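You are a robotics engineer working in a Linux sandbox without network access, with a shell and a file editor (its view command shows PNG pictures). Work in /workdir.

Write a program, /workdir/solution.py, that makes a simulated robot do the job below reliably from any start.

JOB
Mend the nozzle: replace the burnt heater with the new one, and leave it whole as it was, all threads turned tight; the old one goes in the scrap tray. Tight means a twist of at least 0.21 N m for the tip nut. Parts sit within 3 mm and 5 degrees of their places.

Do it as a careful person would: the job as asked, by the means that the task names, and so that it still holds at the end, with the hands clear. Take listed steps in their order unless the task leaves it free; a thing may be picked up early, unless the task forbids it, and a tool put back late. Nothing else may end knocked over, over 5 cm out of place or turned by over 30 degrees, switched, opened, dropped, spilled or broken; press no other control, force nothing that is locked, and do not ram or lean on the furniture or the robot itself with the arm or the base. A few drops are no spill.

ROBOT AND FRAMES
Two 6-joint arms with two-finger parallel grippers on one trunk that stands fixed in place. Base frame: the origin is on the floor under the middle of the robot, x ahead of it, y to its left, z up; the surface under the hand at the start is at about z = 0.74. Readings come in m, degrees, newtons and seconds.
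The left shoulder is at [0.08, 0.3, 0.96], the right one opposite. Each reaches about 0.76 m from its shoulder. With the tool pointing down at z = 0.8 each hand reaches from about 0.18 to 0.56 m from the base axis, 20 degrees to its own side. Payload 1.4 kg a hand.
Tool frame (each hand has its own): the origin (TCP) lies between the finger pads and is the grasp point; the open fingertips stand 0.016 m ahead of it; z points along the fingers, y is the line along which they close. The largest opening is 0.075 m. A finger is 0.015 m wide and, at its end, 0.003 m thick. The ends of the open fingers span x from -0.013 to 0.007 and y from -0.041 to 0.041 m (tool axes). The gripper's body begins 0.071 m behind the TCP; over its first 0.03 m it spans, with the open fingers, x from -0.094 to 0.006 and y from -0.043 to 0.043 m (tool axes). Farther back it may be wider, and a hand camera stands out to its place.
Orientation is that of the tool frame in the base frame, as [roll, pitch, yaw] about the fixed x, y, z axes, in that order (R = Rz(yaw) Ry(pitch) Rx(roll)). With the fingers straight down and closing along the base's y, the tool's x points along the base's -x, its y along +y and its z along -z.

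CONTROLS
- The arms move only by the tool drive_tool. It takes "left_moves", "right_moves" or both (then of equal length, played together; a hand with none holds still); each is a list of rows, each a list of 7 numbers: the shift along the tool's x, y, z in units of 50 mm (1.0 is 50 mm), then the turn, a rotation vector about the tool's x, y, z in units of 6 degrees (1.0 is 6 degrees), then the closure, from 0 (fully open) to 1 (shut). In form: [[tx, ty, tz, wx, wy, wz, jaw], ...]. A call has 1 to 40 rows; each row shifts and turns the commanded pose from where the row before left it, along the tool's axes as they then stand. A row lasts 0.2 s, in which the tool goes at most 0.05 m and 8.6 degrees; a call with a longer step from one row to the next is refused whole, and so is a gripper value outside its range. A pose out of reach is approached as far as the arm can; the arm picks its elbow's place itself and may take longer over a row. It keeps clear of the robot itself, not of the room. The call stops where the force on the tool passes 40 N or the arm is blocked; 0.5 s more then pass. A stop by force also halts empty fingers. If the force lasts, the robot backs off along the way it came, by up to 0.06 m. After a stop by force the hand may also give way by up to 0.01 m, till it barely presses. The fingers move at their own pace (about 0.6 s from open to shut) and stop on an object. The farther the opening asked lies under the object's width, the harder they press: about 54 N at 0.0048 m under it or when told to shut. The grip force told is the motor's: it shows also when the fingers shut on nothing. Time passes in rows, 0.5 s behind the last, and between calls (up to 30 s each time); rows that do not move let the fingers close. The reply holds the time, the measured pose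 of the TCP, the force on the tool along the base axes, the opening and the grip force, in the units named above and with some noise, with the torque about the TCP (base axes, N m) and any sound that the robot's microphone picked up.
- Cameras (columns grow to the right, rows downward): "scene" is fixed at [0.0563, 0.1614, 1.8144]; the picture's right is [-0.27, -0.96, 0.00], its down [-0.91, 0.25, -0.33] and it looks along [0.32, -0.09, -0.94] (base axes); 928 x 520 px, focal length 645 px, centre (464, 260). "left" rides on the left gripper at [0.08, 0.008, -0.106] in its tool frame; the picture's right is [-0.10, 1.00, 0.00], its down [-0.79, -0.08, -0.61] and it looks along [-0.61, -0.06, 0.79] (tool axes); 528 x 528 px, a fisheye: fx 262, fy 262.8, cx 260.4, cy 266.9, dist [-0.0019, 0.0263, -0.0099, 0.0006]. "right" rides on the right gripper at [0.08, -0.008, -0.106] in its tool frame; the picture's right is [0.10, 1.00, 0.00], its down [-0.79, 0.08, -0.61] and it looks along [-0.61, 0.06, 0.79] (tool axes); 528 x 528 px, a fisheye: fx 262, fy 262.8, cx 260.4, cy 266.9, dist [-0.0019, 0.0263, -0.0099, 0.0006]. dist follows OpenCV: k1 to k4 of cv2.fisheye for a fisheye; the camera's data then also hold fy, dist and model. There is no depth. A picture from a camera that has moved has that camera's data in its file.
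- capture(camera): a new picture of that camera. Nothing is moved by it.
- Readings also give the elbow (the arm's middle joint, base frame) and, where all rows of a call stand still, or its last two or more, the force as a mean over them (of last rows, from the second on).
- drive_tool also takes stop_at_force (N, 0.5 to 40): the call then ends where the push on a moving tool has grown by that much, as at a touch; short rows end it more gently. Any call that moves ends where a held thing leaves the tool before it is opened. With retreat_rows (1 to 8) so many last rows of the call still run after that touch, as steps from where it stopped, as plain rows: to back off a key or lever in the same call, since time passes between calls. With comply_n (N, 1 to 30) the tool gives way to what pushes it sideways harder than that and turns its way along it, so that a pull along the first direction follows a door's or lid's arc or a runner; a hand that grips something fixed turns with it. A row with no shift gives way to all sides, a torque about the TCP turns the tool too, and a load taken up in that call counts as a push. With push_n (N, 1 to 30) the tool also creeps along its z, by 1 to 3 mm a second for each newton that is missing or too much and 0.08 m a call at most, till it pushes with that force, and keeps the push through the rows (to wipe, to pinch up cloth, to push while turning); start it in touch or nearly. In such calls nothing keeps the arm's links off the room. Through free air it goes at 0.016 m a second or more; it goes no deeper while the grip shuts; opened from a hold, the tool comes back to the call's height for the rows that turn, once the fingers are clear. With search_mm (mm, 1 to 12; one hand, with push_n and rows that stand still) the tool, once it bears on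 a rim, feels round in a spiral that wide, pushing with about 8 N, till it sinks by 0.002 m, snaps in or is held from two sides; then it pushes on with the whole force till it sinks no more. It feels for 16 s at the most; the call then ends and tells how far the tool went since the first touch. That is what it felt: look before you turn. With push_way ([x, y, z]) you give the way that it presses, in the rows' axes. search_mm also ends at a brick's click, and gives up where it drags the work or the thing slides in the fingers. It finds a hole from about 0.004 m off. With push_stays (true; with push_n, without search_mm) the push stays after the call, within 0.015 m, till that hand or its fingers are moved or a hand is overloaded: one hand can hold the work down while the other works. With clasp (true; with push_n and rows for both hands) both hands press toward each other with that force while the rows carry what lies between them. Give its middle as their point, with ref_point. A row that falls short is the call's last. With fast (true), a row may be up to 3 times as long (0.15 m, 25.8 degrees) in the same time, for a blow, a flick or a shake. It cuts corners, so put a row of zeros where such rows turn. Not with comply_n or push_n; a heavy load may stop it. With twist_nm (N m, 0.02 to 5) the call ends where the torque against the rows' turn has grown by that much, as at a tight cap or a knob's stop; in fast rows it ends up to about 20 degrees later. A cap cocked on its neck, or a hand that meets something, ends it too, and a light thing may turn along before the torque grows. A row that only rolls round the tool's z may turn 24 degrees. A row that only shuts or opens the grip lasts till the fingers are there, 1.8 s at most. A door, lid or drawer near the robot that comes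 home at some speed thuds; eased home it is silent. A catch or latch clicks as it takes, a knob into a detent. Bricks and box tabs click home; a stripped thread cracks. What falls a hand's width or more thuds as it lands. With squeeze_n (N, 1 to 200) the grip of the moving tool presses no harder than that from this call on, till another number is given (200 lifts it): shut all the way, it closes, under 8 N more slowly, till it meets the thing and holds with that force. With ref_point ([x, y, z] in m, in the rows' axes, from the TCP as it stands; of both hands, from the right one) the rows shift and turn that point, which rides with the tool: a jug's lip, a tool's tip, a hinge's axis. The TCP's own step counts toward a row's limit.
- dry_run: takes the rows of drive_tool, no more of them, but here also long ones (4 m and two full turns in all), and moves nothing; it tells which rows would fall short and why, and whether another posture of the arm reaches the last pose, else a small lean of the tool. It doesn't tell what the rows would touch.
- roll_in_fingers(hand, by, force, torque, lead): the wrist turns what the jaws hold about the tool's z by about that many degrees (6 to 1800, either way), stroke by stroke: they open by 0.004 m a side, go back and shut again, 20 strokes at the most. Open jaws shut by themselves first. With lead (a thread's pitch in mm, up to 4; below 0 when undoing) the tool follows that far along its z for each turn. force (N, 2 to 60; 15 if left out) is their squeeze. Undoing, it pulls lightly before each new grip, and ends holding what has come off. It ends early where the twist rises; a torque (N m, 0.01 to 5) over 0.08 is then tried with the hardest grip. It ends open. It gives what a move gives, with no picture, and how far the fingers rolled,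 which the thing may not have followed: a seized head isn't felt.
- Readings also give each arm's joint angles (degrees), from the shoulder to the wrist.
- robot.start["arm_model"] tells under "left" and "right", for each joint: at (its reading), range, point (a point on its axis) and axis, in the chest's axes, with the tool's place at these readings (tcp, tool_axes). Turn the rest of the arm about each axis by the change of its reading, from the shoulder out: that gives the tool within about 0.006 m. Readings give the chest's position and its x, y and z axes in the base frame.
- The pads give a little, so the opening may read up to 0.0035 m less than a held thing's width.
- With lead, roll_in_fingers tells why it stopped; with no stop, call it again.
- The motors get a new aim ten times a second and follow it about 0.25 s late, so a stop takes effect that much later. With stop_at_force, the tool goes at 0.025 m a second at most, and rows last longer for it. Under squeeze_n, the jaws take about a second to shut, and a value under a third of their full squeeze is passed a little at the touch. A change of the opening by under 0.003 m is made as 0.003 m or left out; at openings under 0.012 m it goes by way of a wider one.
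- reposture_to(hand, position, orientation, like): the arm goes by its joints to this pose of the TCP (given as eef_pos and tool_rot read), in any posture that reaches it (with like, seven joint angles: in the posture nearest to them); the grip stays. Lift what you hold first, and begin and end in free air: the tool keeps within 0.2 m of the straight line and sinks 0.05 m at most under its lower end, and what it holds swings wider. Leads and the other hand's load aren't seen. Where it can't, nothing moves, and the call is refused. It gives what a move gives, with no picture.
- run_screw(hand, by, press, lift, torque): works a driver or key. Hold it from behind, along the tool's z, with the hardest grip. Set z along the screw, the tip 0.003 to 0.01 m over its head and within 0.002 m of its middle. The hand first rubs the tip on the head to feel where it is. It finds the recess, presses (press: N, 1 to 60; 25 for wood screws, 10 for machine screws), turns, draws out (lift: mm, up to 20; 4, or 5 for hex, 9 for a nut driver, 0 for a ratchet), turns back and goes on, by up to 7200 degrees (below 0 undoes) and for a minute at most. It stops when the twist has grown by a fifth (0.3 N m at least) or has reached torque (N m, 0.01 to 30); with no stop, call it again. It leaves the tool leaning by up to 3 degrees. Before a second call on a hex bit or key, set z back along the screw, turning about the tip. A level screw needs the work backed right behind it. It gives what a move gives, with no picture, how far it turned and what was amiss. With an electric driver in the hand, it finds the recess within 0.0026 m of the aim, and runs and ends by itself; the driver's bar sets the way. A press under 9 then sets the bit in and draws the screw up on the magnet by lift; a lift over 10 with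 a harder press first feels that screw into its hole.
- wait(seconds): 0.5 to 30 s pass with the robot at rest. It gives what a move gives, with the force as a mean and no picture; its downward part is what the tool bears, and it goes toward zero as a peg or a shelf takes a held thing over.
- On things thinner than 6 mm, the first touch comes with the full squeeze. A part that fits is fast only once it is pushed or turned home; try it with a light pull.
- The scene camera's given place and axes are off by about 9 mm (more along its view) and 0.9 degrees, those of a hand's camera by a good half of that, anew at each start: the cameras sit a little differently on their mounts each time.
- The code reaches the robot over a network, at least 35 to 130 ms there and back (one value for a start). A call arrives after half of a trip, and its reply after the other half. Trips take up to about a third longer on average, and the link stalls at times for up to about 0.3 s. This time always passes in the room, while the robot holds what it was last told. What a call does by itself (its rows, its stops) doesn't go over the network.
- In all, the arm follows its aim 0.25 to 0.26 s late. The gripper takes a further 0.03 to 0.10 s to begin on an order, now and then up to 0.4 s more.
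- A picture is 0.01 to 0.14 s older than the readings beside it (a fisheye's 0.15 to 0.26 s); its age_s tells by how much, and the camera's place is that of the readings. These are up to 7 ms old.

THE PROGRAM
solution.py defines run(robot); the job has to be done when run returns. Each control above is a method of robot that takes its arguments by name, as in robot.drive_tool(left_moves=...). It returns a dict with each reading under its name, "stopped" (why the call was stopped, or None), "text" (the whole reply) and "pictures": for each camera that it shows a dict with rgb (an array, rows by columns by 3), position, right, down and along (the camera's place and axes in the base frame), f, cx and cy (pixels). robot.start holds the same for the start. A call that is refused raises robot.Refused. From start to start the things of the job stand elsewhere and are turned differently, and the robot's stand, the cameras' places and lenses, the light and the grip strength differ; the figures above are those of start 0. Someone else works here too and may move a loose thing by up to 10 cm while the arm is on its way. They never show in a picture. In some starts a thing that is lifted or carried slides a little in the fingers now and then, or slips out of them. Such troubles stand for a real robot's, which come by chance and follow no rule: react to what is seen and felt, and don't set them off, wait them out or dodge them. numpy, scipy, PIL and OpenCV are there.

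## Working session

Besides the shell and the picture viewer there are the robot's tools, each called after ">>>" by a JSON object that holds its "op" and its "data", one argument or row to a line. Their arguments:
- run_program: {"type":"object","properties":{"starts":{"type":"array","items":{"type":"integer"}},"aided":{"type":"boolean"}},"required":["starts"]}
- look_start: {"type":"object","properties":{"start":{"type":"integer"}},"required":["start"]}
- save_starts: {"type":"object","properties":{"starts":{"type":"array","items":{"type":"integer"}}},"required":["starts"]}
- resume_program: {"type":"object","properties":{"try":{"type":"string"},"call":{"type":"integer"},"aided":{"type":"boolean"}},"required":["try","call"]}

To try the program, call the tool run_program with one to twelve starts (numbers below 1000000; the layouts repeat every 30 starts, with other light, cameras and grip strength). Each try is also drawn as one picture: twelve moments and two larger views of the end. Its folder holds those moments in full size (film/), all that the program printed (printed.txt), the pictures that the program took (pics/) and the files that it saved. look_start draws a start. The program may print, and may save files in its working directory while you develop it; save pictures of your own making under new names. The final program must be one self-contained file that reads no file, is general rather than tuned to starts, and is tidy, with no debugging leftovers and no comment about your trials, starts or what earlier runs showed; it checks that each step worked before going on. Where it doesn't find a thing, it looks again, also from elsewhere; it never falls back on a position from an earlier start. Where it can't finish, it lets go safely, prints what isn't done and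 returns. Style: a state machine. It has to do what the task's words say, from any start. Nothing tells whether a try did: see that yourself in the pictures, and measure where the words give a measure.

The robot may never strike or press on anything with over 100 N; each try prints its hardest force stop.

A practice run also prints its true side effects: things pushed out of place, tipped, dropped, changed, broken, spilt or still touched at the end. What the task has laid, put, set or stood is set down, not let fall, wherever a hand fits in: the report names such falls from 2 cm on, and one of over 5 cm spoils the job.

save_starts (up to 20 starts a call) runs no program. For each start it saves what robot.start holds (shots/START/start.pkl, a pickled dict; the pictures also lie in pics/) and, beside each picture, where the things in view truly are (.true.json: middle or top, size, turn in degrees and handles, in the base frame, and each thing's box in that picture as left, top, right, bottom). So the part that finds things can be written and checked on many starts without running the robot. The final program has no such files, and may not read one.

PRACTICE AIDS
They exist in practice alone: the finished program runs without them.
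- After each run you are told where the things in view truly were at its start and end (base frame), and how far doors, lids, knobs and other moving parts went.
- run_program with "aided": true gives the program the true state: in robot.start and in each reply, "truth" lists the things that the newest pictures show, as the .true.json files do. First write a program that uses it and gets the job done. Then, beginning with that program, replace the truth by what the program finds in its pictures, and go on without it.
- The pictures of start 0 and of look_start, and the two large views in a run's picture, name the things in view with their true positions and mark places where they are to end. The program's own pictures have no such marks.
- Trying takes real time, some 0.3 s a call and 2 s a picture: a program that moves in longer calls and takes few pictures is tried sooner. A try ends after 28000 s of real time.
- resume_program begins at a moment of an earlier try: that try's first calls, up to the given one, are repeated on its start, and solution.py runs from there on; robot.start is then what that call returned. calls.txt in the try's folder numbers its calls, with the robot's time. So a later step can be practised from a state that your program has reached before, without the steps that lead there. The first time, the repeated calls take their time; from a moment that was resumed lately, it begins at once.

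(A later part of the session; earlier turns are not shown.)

View /workdir/pics/m0.png

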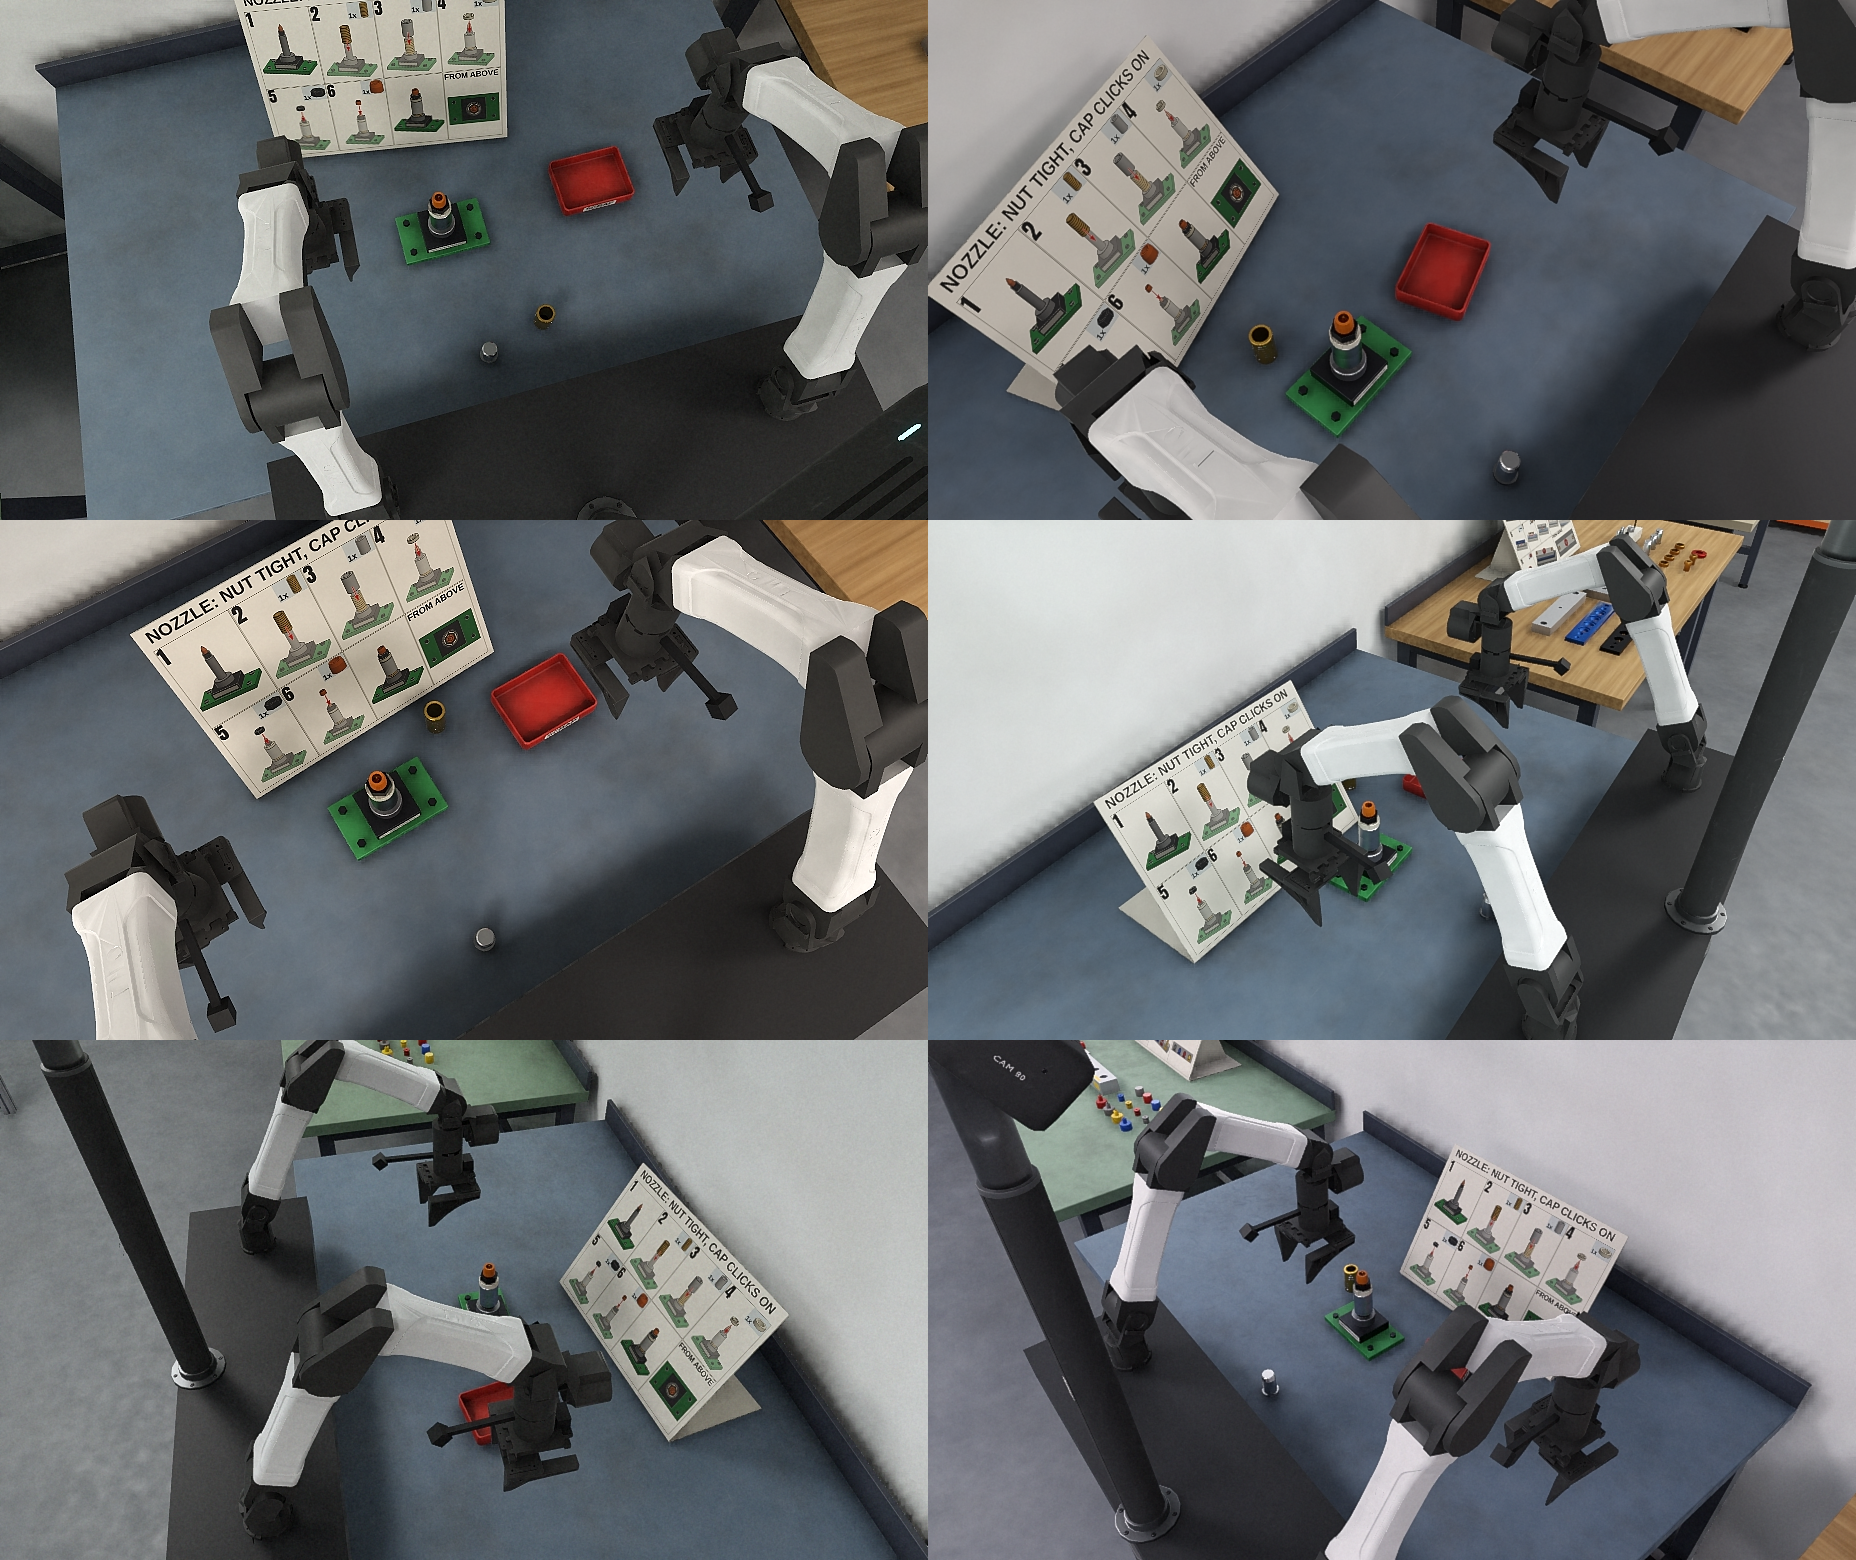

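```bash
cd /workdir && python3 -c "
import json,pickle,numpy as np
for i in range(30):
    d={}
    for c in ['scene','left','right']:
        t=json.load(open(f'shots/{i}/pics/000_{c}.true.json'))['things']
        for x in t: d[x['name']]=x
    s=pickle.load(open(f'shots/{i}/start.pkl','rb'))
    g=lambda n:(d[n]['centre'][:2],d[n]['yaw']) if n in d else None
    print(i,'noz',g('tip cap'),'new',g('new heater'),'tray',g('scrap tray'),'core',g('core'),'leaf',g('leaflet'),'cam',s['pictures']['scene']['position'].round(2),s['pictures']['scene']['f'],s['chest position'], [n for n in d if n not in ('new heater','shield tube','insulating ring','tip nut','tip cap','burnt heater','scrap','scrap tray','core','leaflet')])
    print('     ',s['left_eef_pos'],s['right_eef_pos'],[d[n]['size'] for n in ('new heater','shield tube','insulating ring','tip nut','tip cap') if n in d], d['tip cap']['foot_top_z'])
"
```

```text
0 noz ([0.48, 0.1], -90.0) new ([0.28, -0.023], -23.0) tray ([0.5, -0.18], -90.0) core ([0.249, 0.08], -78.0) leaf ([0.758, 0.129], -99.0) cam [0.06 0.16 1.81] 644.7 [-0.0001, 0.0, 0.96] []
      [0.3956, 0.2998, 0.887] [0.3975, -0.3042, 0.885] [[0.03, 0.03, 0.055], [0.037, 0.037, 0.05], [0.037, 0.037, 0.01], [0.029, 0.034, 0.013], [0.022, 0.022, 0.017]] [0.872, 0.889]
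1 noz ([0.48, 0.05], -90.0) new ([0.588, 0.097], -61.0) tray ([0.479, -0.153], 106.0) core ([0.249, 0.03], -78.0) leaf ([0.79, 0.117], -71.0) cam [0.17 0.33 1.6 ] 714.3 [0.0001, -0.0, 0.9599] []
      [0.3998, 0.3003, 0.8862] [0.3914, -0.3037, 0.8858] [[0.03, 0.03, 0.055], [0.037, 0.037, 0.05], [0.037, 0.037, 0.01], [0.029, 0.034, 0.013], [0.022, 0.022, 0.017]] [0.872, 0.889]
2 noz ([0.48, 0.05], -90.0) new ([0.557, -0.076], -3.0) tray ([0.5, -0.23], -90.0) core ([0.249, 0.03], -78.0) leaf ([0.697, 0.001], -87.0) cam [0.2  0.09 1.76] 714.3 [0.0, 0.0001, 0.96] []
      [0.3974, 0.2968, 0.8854] [0.3989, -0.3, 0.8846] [[0.03, 0.03, 0.055], [0.037, 0.037, 0.05], [0.037, 0.037, 0.01], [0.029, 0.034, 0.013], [0.022, 0.022, 0.017]] [0.872, 0.889]
3 noz ([0.48, 0.1], -90.0) new ([0.646, -0.066], 50.0) tray ([0.5, -0.18], -90.0) core ([0.249, 0.08], -78.0) leaf ([0.675, 0.215], -93.0) cam [-0.05  0.85  1.68] 714.3 [0.0001, -0.0, 0.9598] []
      [0.3984, 0.3006, 0.8857] [0.4014, -0.3005, 0.8848] [[0.03, 0.03, 0.055], [0.037, 0.037, 0.05], [0.037, 0.037, 0.01], [0.029, 0.034, 0.013], [0.022, 0.022, 0.017]] [0.872, 0.889]
4 noz ([0.48, 0.1], -90.0) new ([0.35, 0.079], -36.0) tray ([0.45, -0.123], 9.0) core ([0.249, 0.08], -78.0) leaf None cam [ 0.24 -0.83  1.8 ] 714.3 [-0.0, -0.0001, 0.9599] []
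      [0.3998, 0.2991, 0.8856] [0.3985, -0.3001, 0.8846] [[0.03, 0.03, 0.055], [0.037, 0.037, 0.05], [0.037, 0.037, 0.01], [0.029, 0.034, 0.013], [0.022, 0.022, 0.017]] [0.872, 0.889]
5 noz ([0.48, 0.2], -90.0) new ([0.537, 0.319], -35.0) tray ([0.512, 0.014], 22.0) core ([0.249, 0.18], -78.0) leaf ([0.755, 0.088], -87.0) cam [-0.12 -0.62  1.75] 714.3 [0.0001, -0.0, 0.9601] []
      [0.3991, 0.3005, 0.8848] [0.4003, -0.304, 0.8848] [[0.03, 0.03, 0.055], [0.037, 0.037, 0.05], [0.037, 0.037, 0.01], [0.029, 0.034, 0.013], [0.022, 0.022, 0.017]] [0.872, 0.889]
6 noz ([0.48, 0.1], -90.0) new ([0.399, 0.016], 19.0) tray ([0.565, -0.064], -84.0) core ([0.249, 0.08], -78.0) leaf ([0.751, 0.153], -87.0) cam [0.14 0.19 1.76] 714.3 [0.0002, 0.0, 0.96] []
      [0.3985, 0.301, 0.8855] [0.3926, -0.3002, 0.8848] [[0.03, 0.03, 0.055], [0.037, 0.037, 0.05], [0.037, 0.037, 0.01], [0.029, 0.034, 0.013], [0.022, 0.022, 0.017]] [0.872, 0.889]
7 noz ([0.48, 0.05], -90.0) new ([0.574, -0.01], 83.0) tray ([0.456, -0.197], 146.0) core ([0.249, 0.03], -78.0) leaf None cam [0.1  0.31 1.61] 714.3 [-0.0001, 0.0, 0.96] []
      [0.3986, 0.3008, 0.8854] [0.399, -0.3035, 0.8847] [[0.03, 0.03, 0.055], [0.037, 0.037, 0.05], [0.037, 0.037, 0.01], [0.029, 0.034, 0.013], [0.022, 0.022, 0.017]] [0.872, 0.889]
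8 noz ([0.48, 0.15], -90.0) new ([0.407, 0.176], 140.0) tray ([0.529, -0.044], -3.0) core ([0.249, 0.13], -78.0) leaf ([0.731, 0.116], -94.0) cam [-0.06 -0.41  1.55] 714.3 [-0.0, -0.0, 0.96] []
      [0.3982, 0.3007, 0.8867] [0.392, -0.3003, 0.8859] [[0.03, 0.03, 0.055], [0.037, 0.037, 0.05], [0.037, 0.037, 0.01], [0.029, 0.034, 0.013], [0.022, 0.022, 0.017]] [0.872, 0.889]
9 noz ([0.48, 0.1], -90.0) new ([0.568, 0.092], -135.0) tray ([0.514, -0.117], 108.0) core ([0.249, 0.08], -78.0) leaf ([0.737, 0.191], -85.0) cam [ 0.23 -0.45  1.65] 603.4 [-0.0, 0.0001, 0.9602] []
      [0.3991, 0.3047, 0.8856] [0.3968, -0.3022, 0.8849] [[0.03, 0.03, 0.055], [0.037, 0.037, 0.05], [0.037, 0.037, 0.01], [0.029, 0.034, 0.013], [0.022, 0.022, 0.017]] [0.872, 0.889]
10 noz ([0.48, 0.1], -90.0) new ([0.533, -0.028], 2.0) tray ([0.5, -0.18], -90.0) core ([0.249, 0.08], -78.0) leaf ([0.727, 0.07], -108.0) cam [0.33 0.47 1.62] 714.3 [0.0002, -0.0, 0.96] []
      [0.398, 0.2994, 0.8859] [0.4015, -0.3034, 0.885] [[0.03, 0.03, 0.055], [0.037, 0.037, 0.05], [0.037, 0.037, 0.01], [0.029, 0.034, 0.013], [0.022, 0.022, 0.017]] [0.872, 0.889]
11 noz ([0.48, 0.1], -90.0) new ([0.375, 0.037], -148.0) tray ([0.411, -0.078], 177.0) core ([0.249, 0.08], -78.0) leaf ([0.696, 0.012], -88.0) cam [0.07 0.01 1.68] 669.5 [-0.0001, -0.0001, 0.9602] []
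      [0.4015, 0.3003, 0.8852] [0.3994, -0.3023, 0.8845] [[0.03, 0.03, 0.055], [0.037, 0.037, 0.05], [0.037, 0.037, 0.01], [0.029, 0.034, 0.013], [0.022, 0.022, 0.017]] [0.872, 0.889]
12 noz ([0.48, 0.15], -90.0) new ([0.529, -0.037], 79.0) tray ([0.405, -0.031], -85.0) core ([0.249, 0.13], -78.0) leaf ([0.752, 0.092], -83.0) cam [ 0.25 -0.49  1.58] 550.7 [0.0001, 0.0001, 0.9601] []
      [0.3995, 0.3007, 0.8861] [0.3986, -0.2999, 0.8846] [[0.03, 0.03, 0.055], [0.037, 0.037, 0.05], [0.037, 0.037, 0.01], [0.029, 0.034, 0.013], [0.022, 0.022, 0.017]] [0.872, 0.889]
13 noz ([0.48, 0.1], -90.0) new ([0.4, -0.076], 45.0) tray ([0.538, -0.054], 166.0) core ([0.249, 0.08], -78.0) leaf ([0.75, 0.056], -86.0) cam [ 0.12 -0.77  1.77] 714.3 [-0.0, -0.0, 0.96] []
      [0.3981, 0.299, 0.8857] [0.4014, -0.3003, 0.8854] [[0.03, 0.03, 0.055], [0.037, 0.037, 0.05], [0.037, 0.037, 0.01], [0.029, 0.034, 0.013], [0.022, 0.022, 0.017]] [0.872, 0.889]
14 noz ([0.48, 0.05], -90.0) new ([0.381, 0.079], 6.0) tray ([0.5, -0.23], -90.0) core ([0.249, 0.03], -78.0) leaf None cam [ 0.5  -0.61  1.56] 584.8 [0.0002, 0.0001, 0.9598] []
      [0.3993, 0.2983, 0.8856] [0.3988, -0.3041, 0.8848] [[0.03, 0.03, 0.055], [0.037, 0.037, 0.05], [0.037, 0.037, 0.01], [0.029, 0.034, 0.013], [0.022, 0.022, 0.017]] [0.872, 0.889]
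15 noz ([0.48, 0.1], -90.0) new ([0.377, -0.042], 63.0) tray ([0.541, -0.103], 11.0) core ([0.249, 0.08], -78.0) leaf None cam [ 0.06 -0.77  1.79] 714.3 [-0.0001, -0.0001, 0.9601] []
      [0.3976, 0.3008, 0.8934] [0.3982, -0.3, 0.8902] [[0.03, 0.03, 0.055], [0.037, 0.037, 0.05], [0.037, 0.037, 0.01], [0.029, 0.034, 0.013], [0.022, 0.022, 0.017]] [0.872, 0.889]
16 noz ([0.48, 0.1], -90.0) new ([0.514, -0.023], 121.0) tray ([0.504, -0.142], -2.0) core ([0.249, 0.08], -78.0) leaf None cam [ 0.27 -0.22  1.76] 684.8 [0.0, 0.0001, 0.9599] []
      [0.3993, 0.3001, 0.885] [0.3992, -0.3025, 0.8843] [[0.03, 0.03, 0.055], [0.037, 0.037, 0.05], [0.037, 0.037, 0.01], [0.029, 0.034, 0.013], [0.022, 0.022, 0.017]] [0.872, 0.889]
17 noz ([0.48, 0.1], -90.0) new ([0.545, 0.012], -159.0) tray ([0.395, -0.087], 85.0) core ([0.249, 0.08], -78.0) leaf ([0.757, 0.121], -74.0) cam [-0.02  0.25  1.57] 714.3 [-0.0002, -0.0001, 0.96] []
      [0.3981, 0.2987, 0.8847] [0.3985, -0.3006, 0.8843] [[0.03, 0.03, 0.055], [0.037, 0.037, 0.05], [0.037, 0.037, 0.01], [0.029, 0.034, 0.013], [0.022, 0.022, 0.017]] [0.872, 0.889]
18 noz ([0.48, 0.1], -90.0) new ([0.382, 0.139], -144.0) tray ([0.5, -0.18], -90.0) core ([0.249, 0.08], -78.0) leaf ([0.694, 0.062], -86.0) cam [-0.03  0.34  1.58] 714.3 [0.0, -0.0001, 0.9602] []
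      [0.4009, 0.2967, 0.886] [0.3988, -0.3041, 0.8847] [[0.03, 0.03, 0.055], [0.037, 0.037, 0.05], [0.037, 0.037, 0.01], [0.029, 0.034, 0.013], [0.022, 0.022, 0.017]] [0.872, 0.889]
19 noz ([0.48, 0.1], -90.0) new ([0.546, 0.021], -6.0) tray ([0.463, -0.149], 112.0) core ([0.249, 0.08], -78.0) leaf ([0.729, 0.08], -87.0) cam [ 0.11 -0.66  1.84] 714.3 [0.0, -0.0001, 0.9599] []
      [0.3978, 0.3005, 0.8855] [0.4013, -0.3003, 0.8844] [[0.03, 0.03, 0.055], [0.037, 0.037, 0.05], [0.037, 0.037, 0.01], [0.029, 0.034, 0.013], [0.022, 0.022, 0.017]] [0.872, 0.889]
20 noz ([0.48, 0.05], -90.0) new ([0.576, 0.125], 112.0) tray ([0.458, -0.128], -6.0) core ([0.249, 0.03], -78.0) leaf ([0.777, 0.132], -102.0) cam [-0.11 -0.47  1.93] 714.3 [0.0002, -0.0001, 0.9602] []
      [0.4019, 0.296, 0.8849] [0.3976, -0.3002, 0.8848] [[0.03, 0.03, 0.055], [0.037, 0.037, 0.05], [0.037, 0.037, 0.01], [0.029, 0.034, 0.013], [0.022, 0.022, 0.017]] [0.872, 0.889]
21 noz ([0.48, 0.05], -90.0) new ([0.535, -0.039], -121.0) tray ([0.5, -0.23], -90.0) core ([0.249, 0.03], -78.0) leaf None cam [0.15 0.34 1.63] 714.3 [-0.0, 0.0001, 0.96] []
      [0.3984, 0.2982, 0.8857] [0.399, -0.3036, 0.8846] [[0.03, 0.03, 0.055], [0.037, 0.037, 0.05], [0.037, 0.037, 0.01], [0.029, 0.034, 0.013], [0.022, 0.022, 0.017]] [0.872, 0.889]
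22 noz ([0.48, 0.15], -90.0) new ([0.469, 0.06], -126.0) tray ([0.567, -0.042], 88.0) core ([0.249, 0.13], -78.0) leaf ([0.762, 0.278], -110.0) cam [-0.09 -0.27  1.61] 714.3 [-0.0001, -0.0001, 0.9599] []
      [0.3988, 0.3047, 0.8923] [0.3959, -0.3, 0.8898] [[0.03, 0.03, 0.055], [0.037, 0.037, 0.05], [0.037, 0.037, 0.01], [0.029, 0.034, 0.013], [0.022, 0.022, 0.017]] [0.872, 0.889]
23 noz ([0.48, 0.1], -90.0) new ([0.58, 0.097], 163.0) tray ([0.5, -0.18], -90.0) core ([0.249, 0.08], -78.0) leaf ([0.804, 0.111], -89.0) cam [ 0.01 -0.67  1.14] 685.9 [0.0001, 0.0001, 0.9601] []
      [0.3991, 0.2996, 0.8857] [0.3996, -0.3001, 0.8848] [[0.03, 0.03, 0.055], [0.037, 0.037, 0.05], [0.037, 0.037, 0.01], [0.029, 0.034, 0.013], [0.022, 0.022, 0.017]] [0.872, 0.889]
24 noz ([0.48, 0.15], -90.0) new ([0.611, 0.083], -76.0) tray ([0.5, -0.13], -90.0) core ([0.249, 0.13], -78.0) leaf None cam [ 0.23 -0.43  1.6 ] 545.9 [0.0001, -0.0001, 0.9599] []
      [0.3996, 0.2958, 0.8839] [0.3997, -0.3016, 0.8843] [[0.03, 0.03, 0.055], [0.037, 0.037, 0.05], [0.037, 0.037, 0.01], [0.029, 0.034, 0.013], [0.022, 0.022, 0.017]] [0.872, 0.889]
25 noz ([0.48, 0.2], -90.0) new ([0.608, 0.128], 6.0) tray ([0.546, 0.021], 96.0) core ([0.249, 0.18], -78.0) leaf ([0.795, 0.15], -97.0) cam [-0.54 -0.86  1.89] 714.3 [0.0001, -0.0, 0.96] []
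      [0.3989, 0.3004, 0.8858] [0.3984, -0.2998, 0.8843] [[0.03, 0.03, 0.055], [0.037, 0.037, 0.05], [0.037, 0.037, 0.01], [0.029, 0.034, 0.013], [0.022, 0.022, 0.017]] [0.872, 0.889]
26 noz ([0.48, 0.2], -90.0) new ([0.334, 0.174], -122.0) tray ([0.481, -0.011], 97.0) core ([0.249, 0.18], -78.0) leaf ([0.749, 0.073], -98.0) cam [ 0.03 -0.43  1.62] 714.3 [0.0001, 0.0001, 0.9599] []
      [0.4022, 0.2984, 0.8851] [0.398, -0.3017, 0.885] [[0.03, 0.03, 0.055], [0.037, 0.037, 0.05], [0.037, 0.037, 0.01], [0.029, 0.034, 0.013], [0.022, 0.022, 0.017]] [0.872, 0.889]
27 noz ([0.48, 0.05], -90.0) new ([0.325, -0.081], 21.0) tray ([0.546, -0.096], 112.0) core ([0.249, 0.03], -78.0) leaf ([0.789, 0.102], -75.0) cam [-0.39  0.8   1.28] 714.3 [0.0, 0.0, 0.96] []
      [0.3984, 0.3045, 0.8856] [0.401, -0.3042, 0.885] [[0.03, 0.03, 0.055], [0.037, 0.037, 0.05], [0.037, 0.037, 0.01], [0.029, 0.034, 0.013], [0.022, 0.022, 0.017]] [0.872, 0.889]
28 noz ([0.48, 0.15], -90.0) new ([0.426, 0.052], 158.0) tray ([0.565, -0.006], 89.0) core ([0.249, 0.13], -78.0) leaf ([0.787, 0.144], -74.0) cam [ 0.4  -0.56  1.56] 714.3 [-0.0, -0.0002, 0.96] []
      [0.3977, 0.2985, 0.8965] [0.4012, -0.3006, 0.8852] [[0.03, 0.03, 0.055], [0.037, 0.037, 0.05], [0.037, 0.037, 0.01], [0.029, 0.034, 0.013], [0.022, 0.022, 0.017]] [0.872, 0.889]
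29 noz ([0.48, 0.1], -90.0) new ([0.599, 0.131], -47.0) tray ([0.489, -0.096], 65.0) core ([0.249, 0.08], -78.0) leaf None cam [ 0.17 -0.41  1.62] 714.3 [-0.0001, 0.0, 0.96] []
      [0.3992, 0.3043, 0.8863] [0.3989, -0.2999, 0.8851] [[0.03, 0.03, 0.055], [0.037, 0.037, 0.05], [0.037, 0.037, 0.01], [0.029, 0.034, 0.013], [0.022, 0.022, 0.017]] [0.872, 0.889]
```

View /workdir/pics/m1.png

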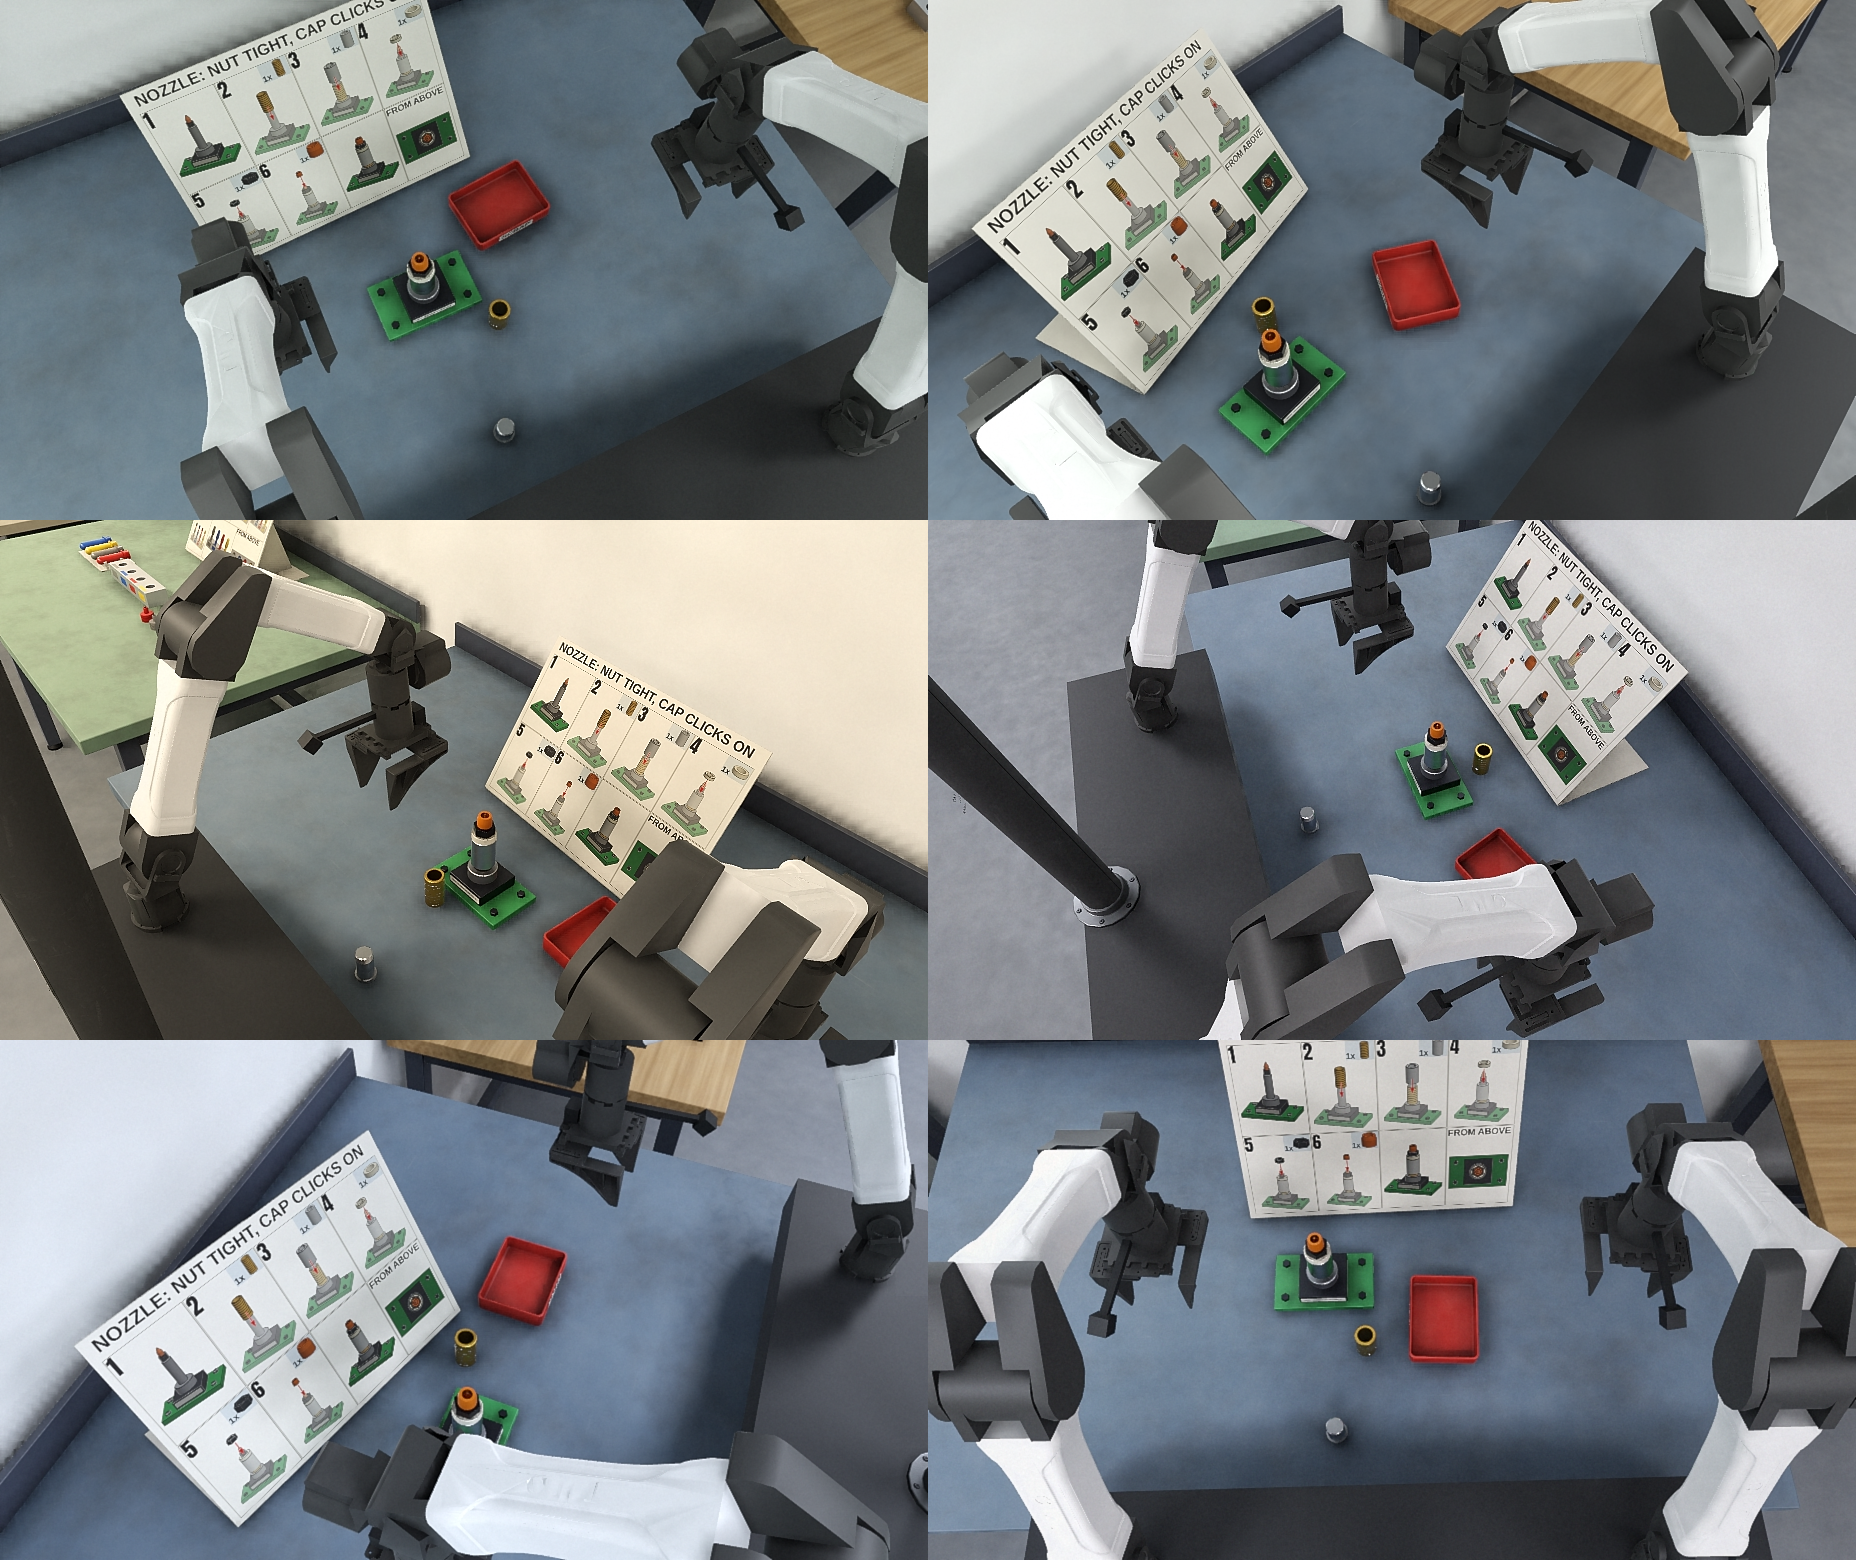

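View /workdir/pics/m2.png

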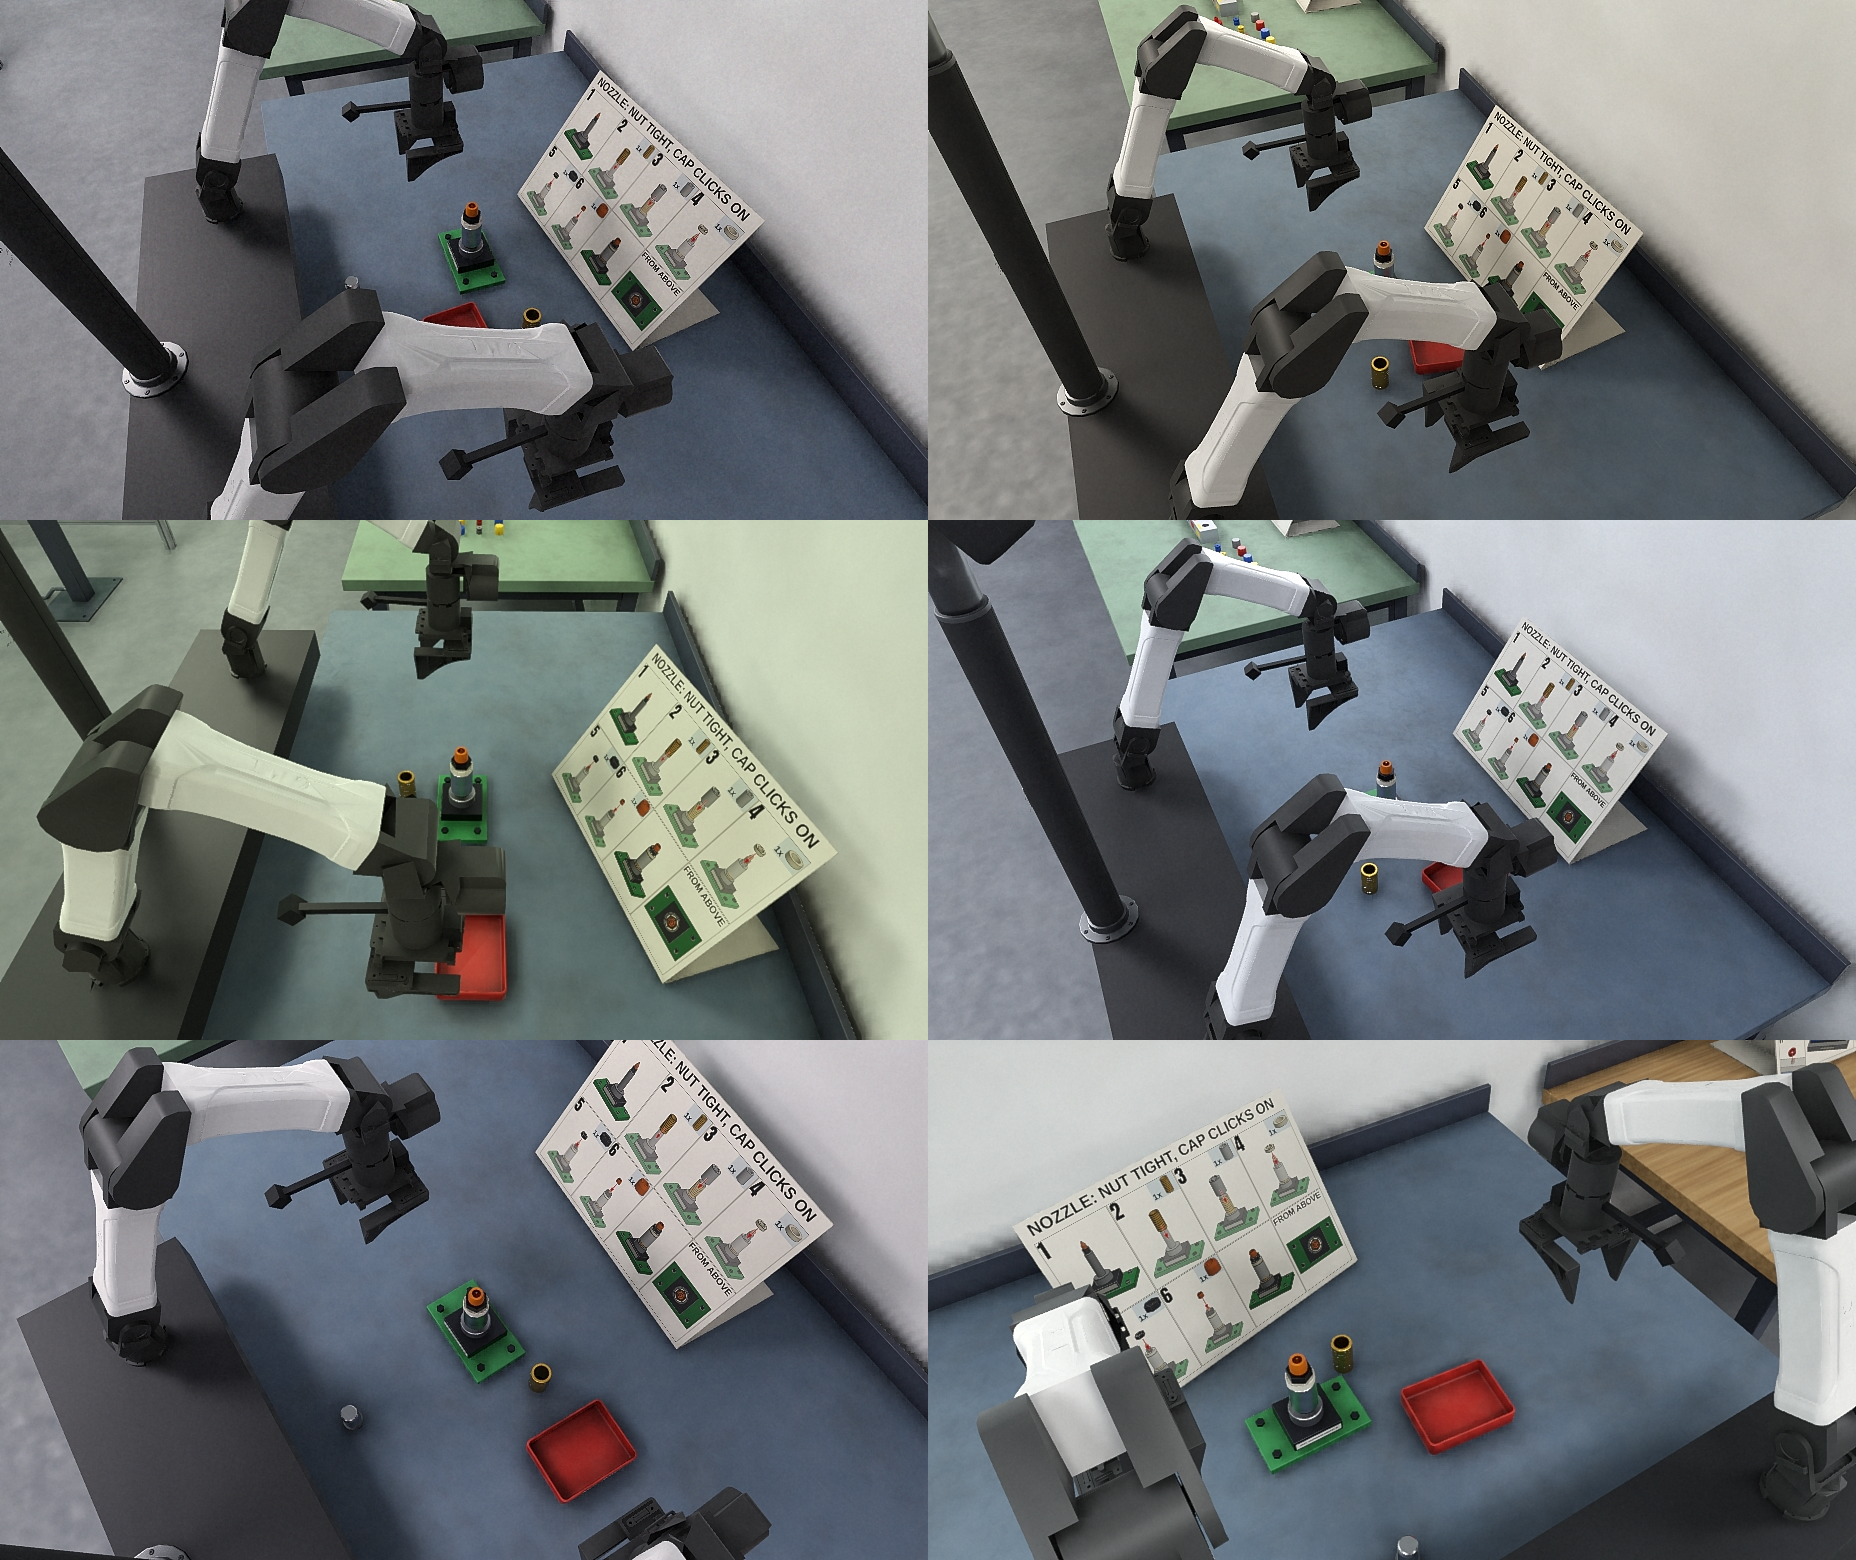

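```bash
cd /workdir && python3 - <<'E'
from PIL import Image
im=Image.open('shots/11/pics/000_scene.png').crop((280,0,620,190)).resize((1700,950),Image.LANCZOS); im.save('pics/a.png')
W=Image.new('RGB',(1800,900))
W.paste(Image.open('shots/8/pics/000_scene.png').crop((400,270,560,420)).resize((900,844),Image.LANCZOS),(0,0))
W.paste(Image.open('shots/23/pics/000_scene.png').resize((900,504),Image.LANCZOS),(900,0))
W.save('pics/b.png')
E
```

```text
(no output)
```

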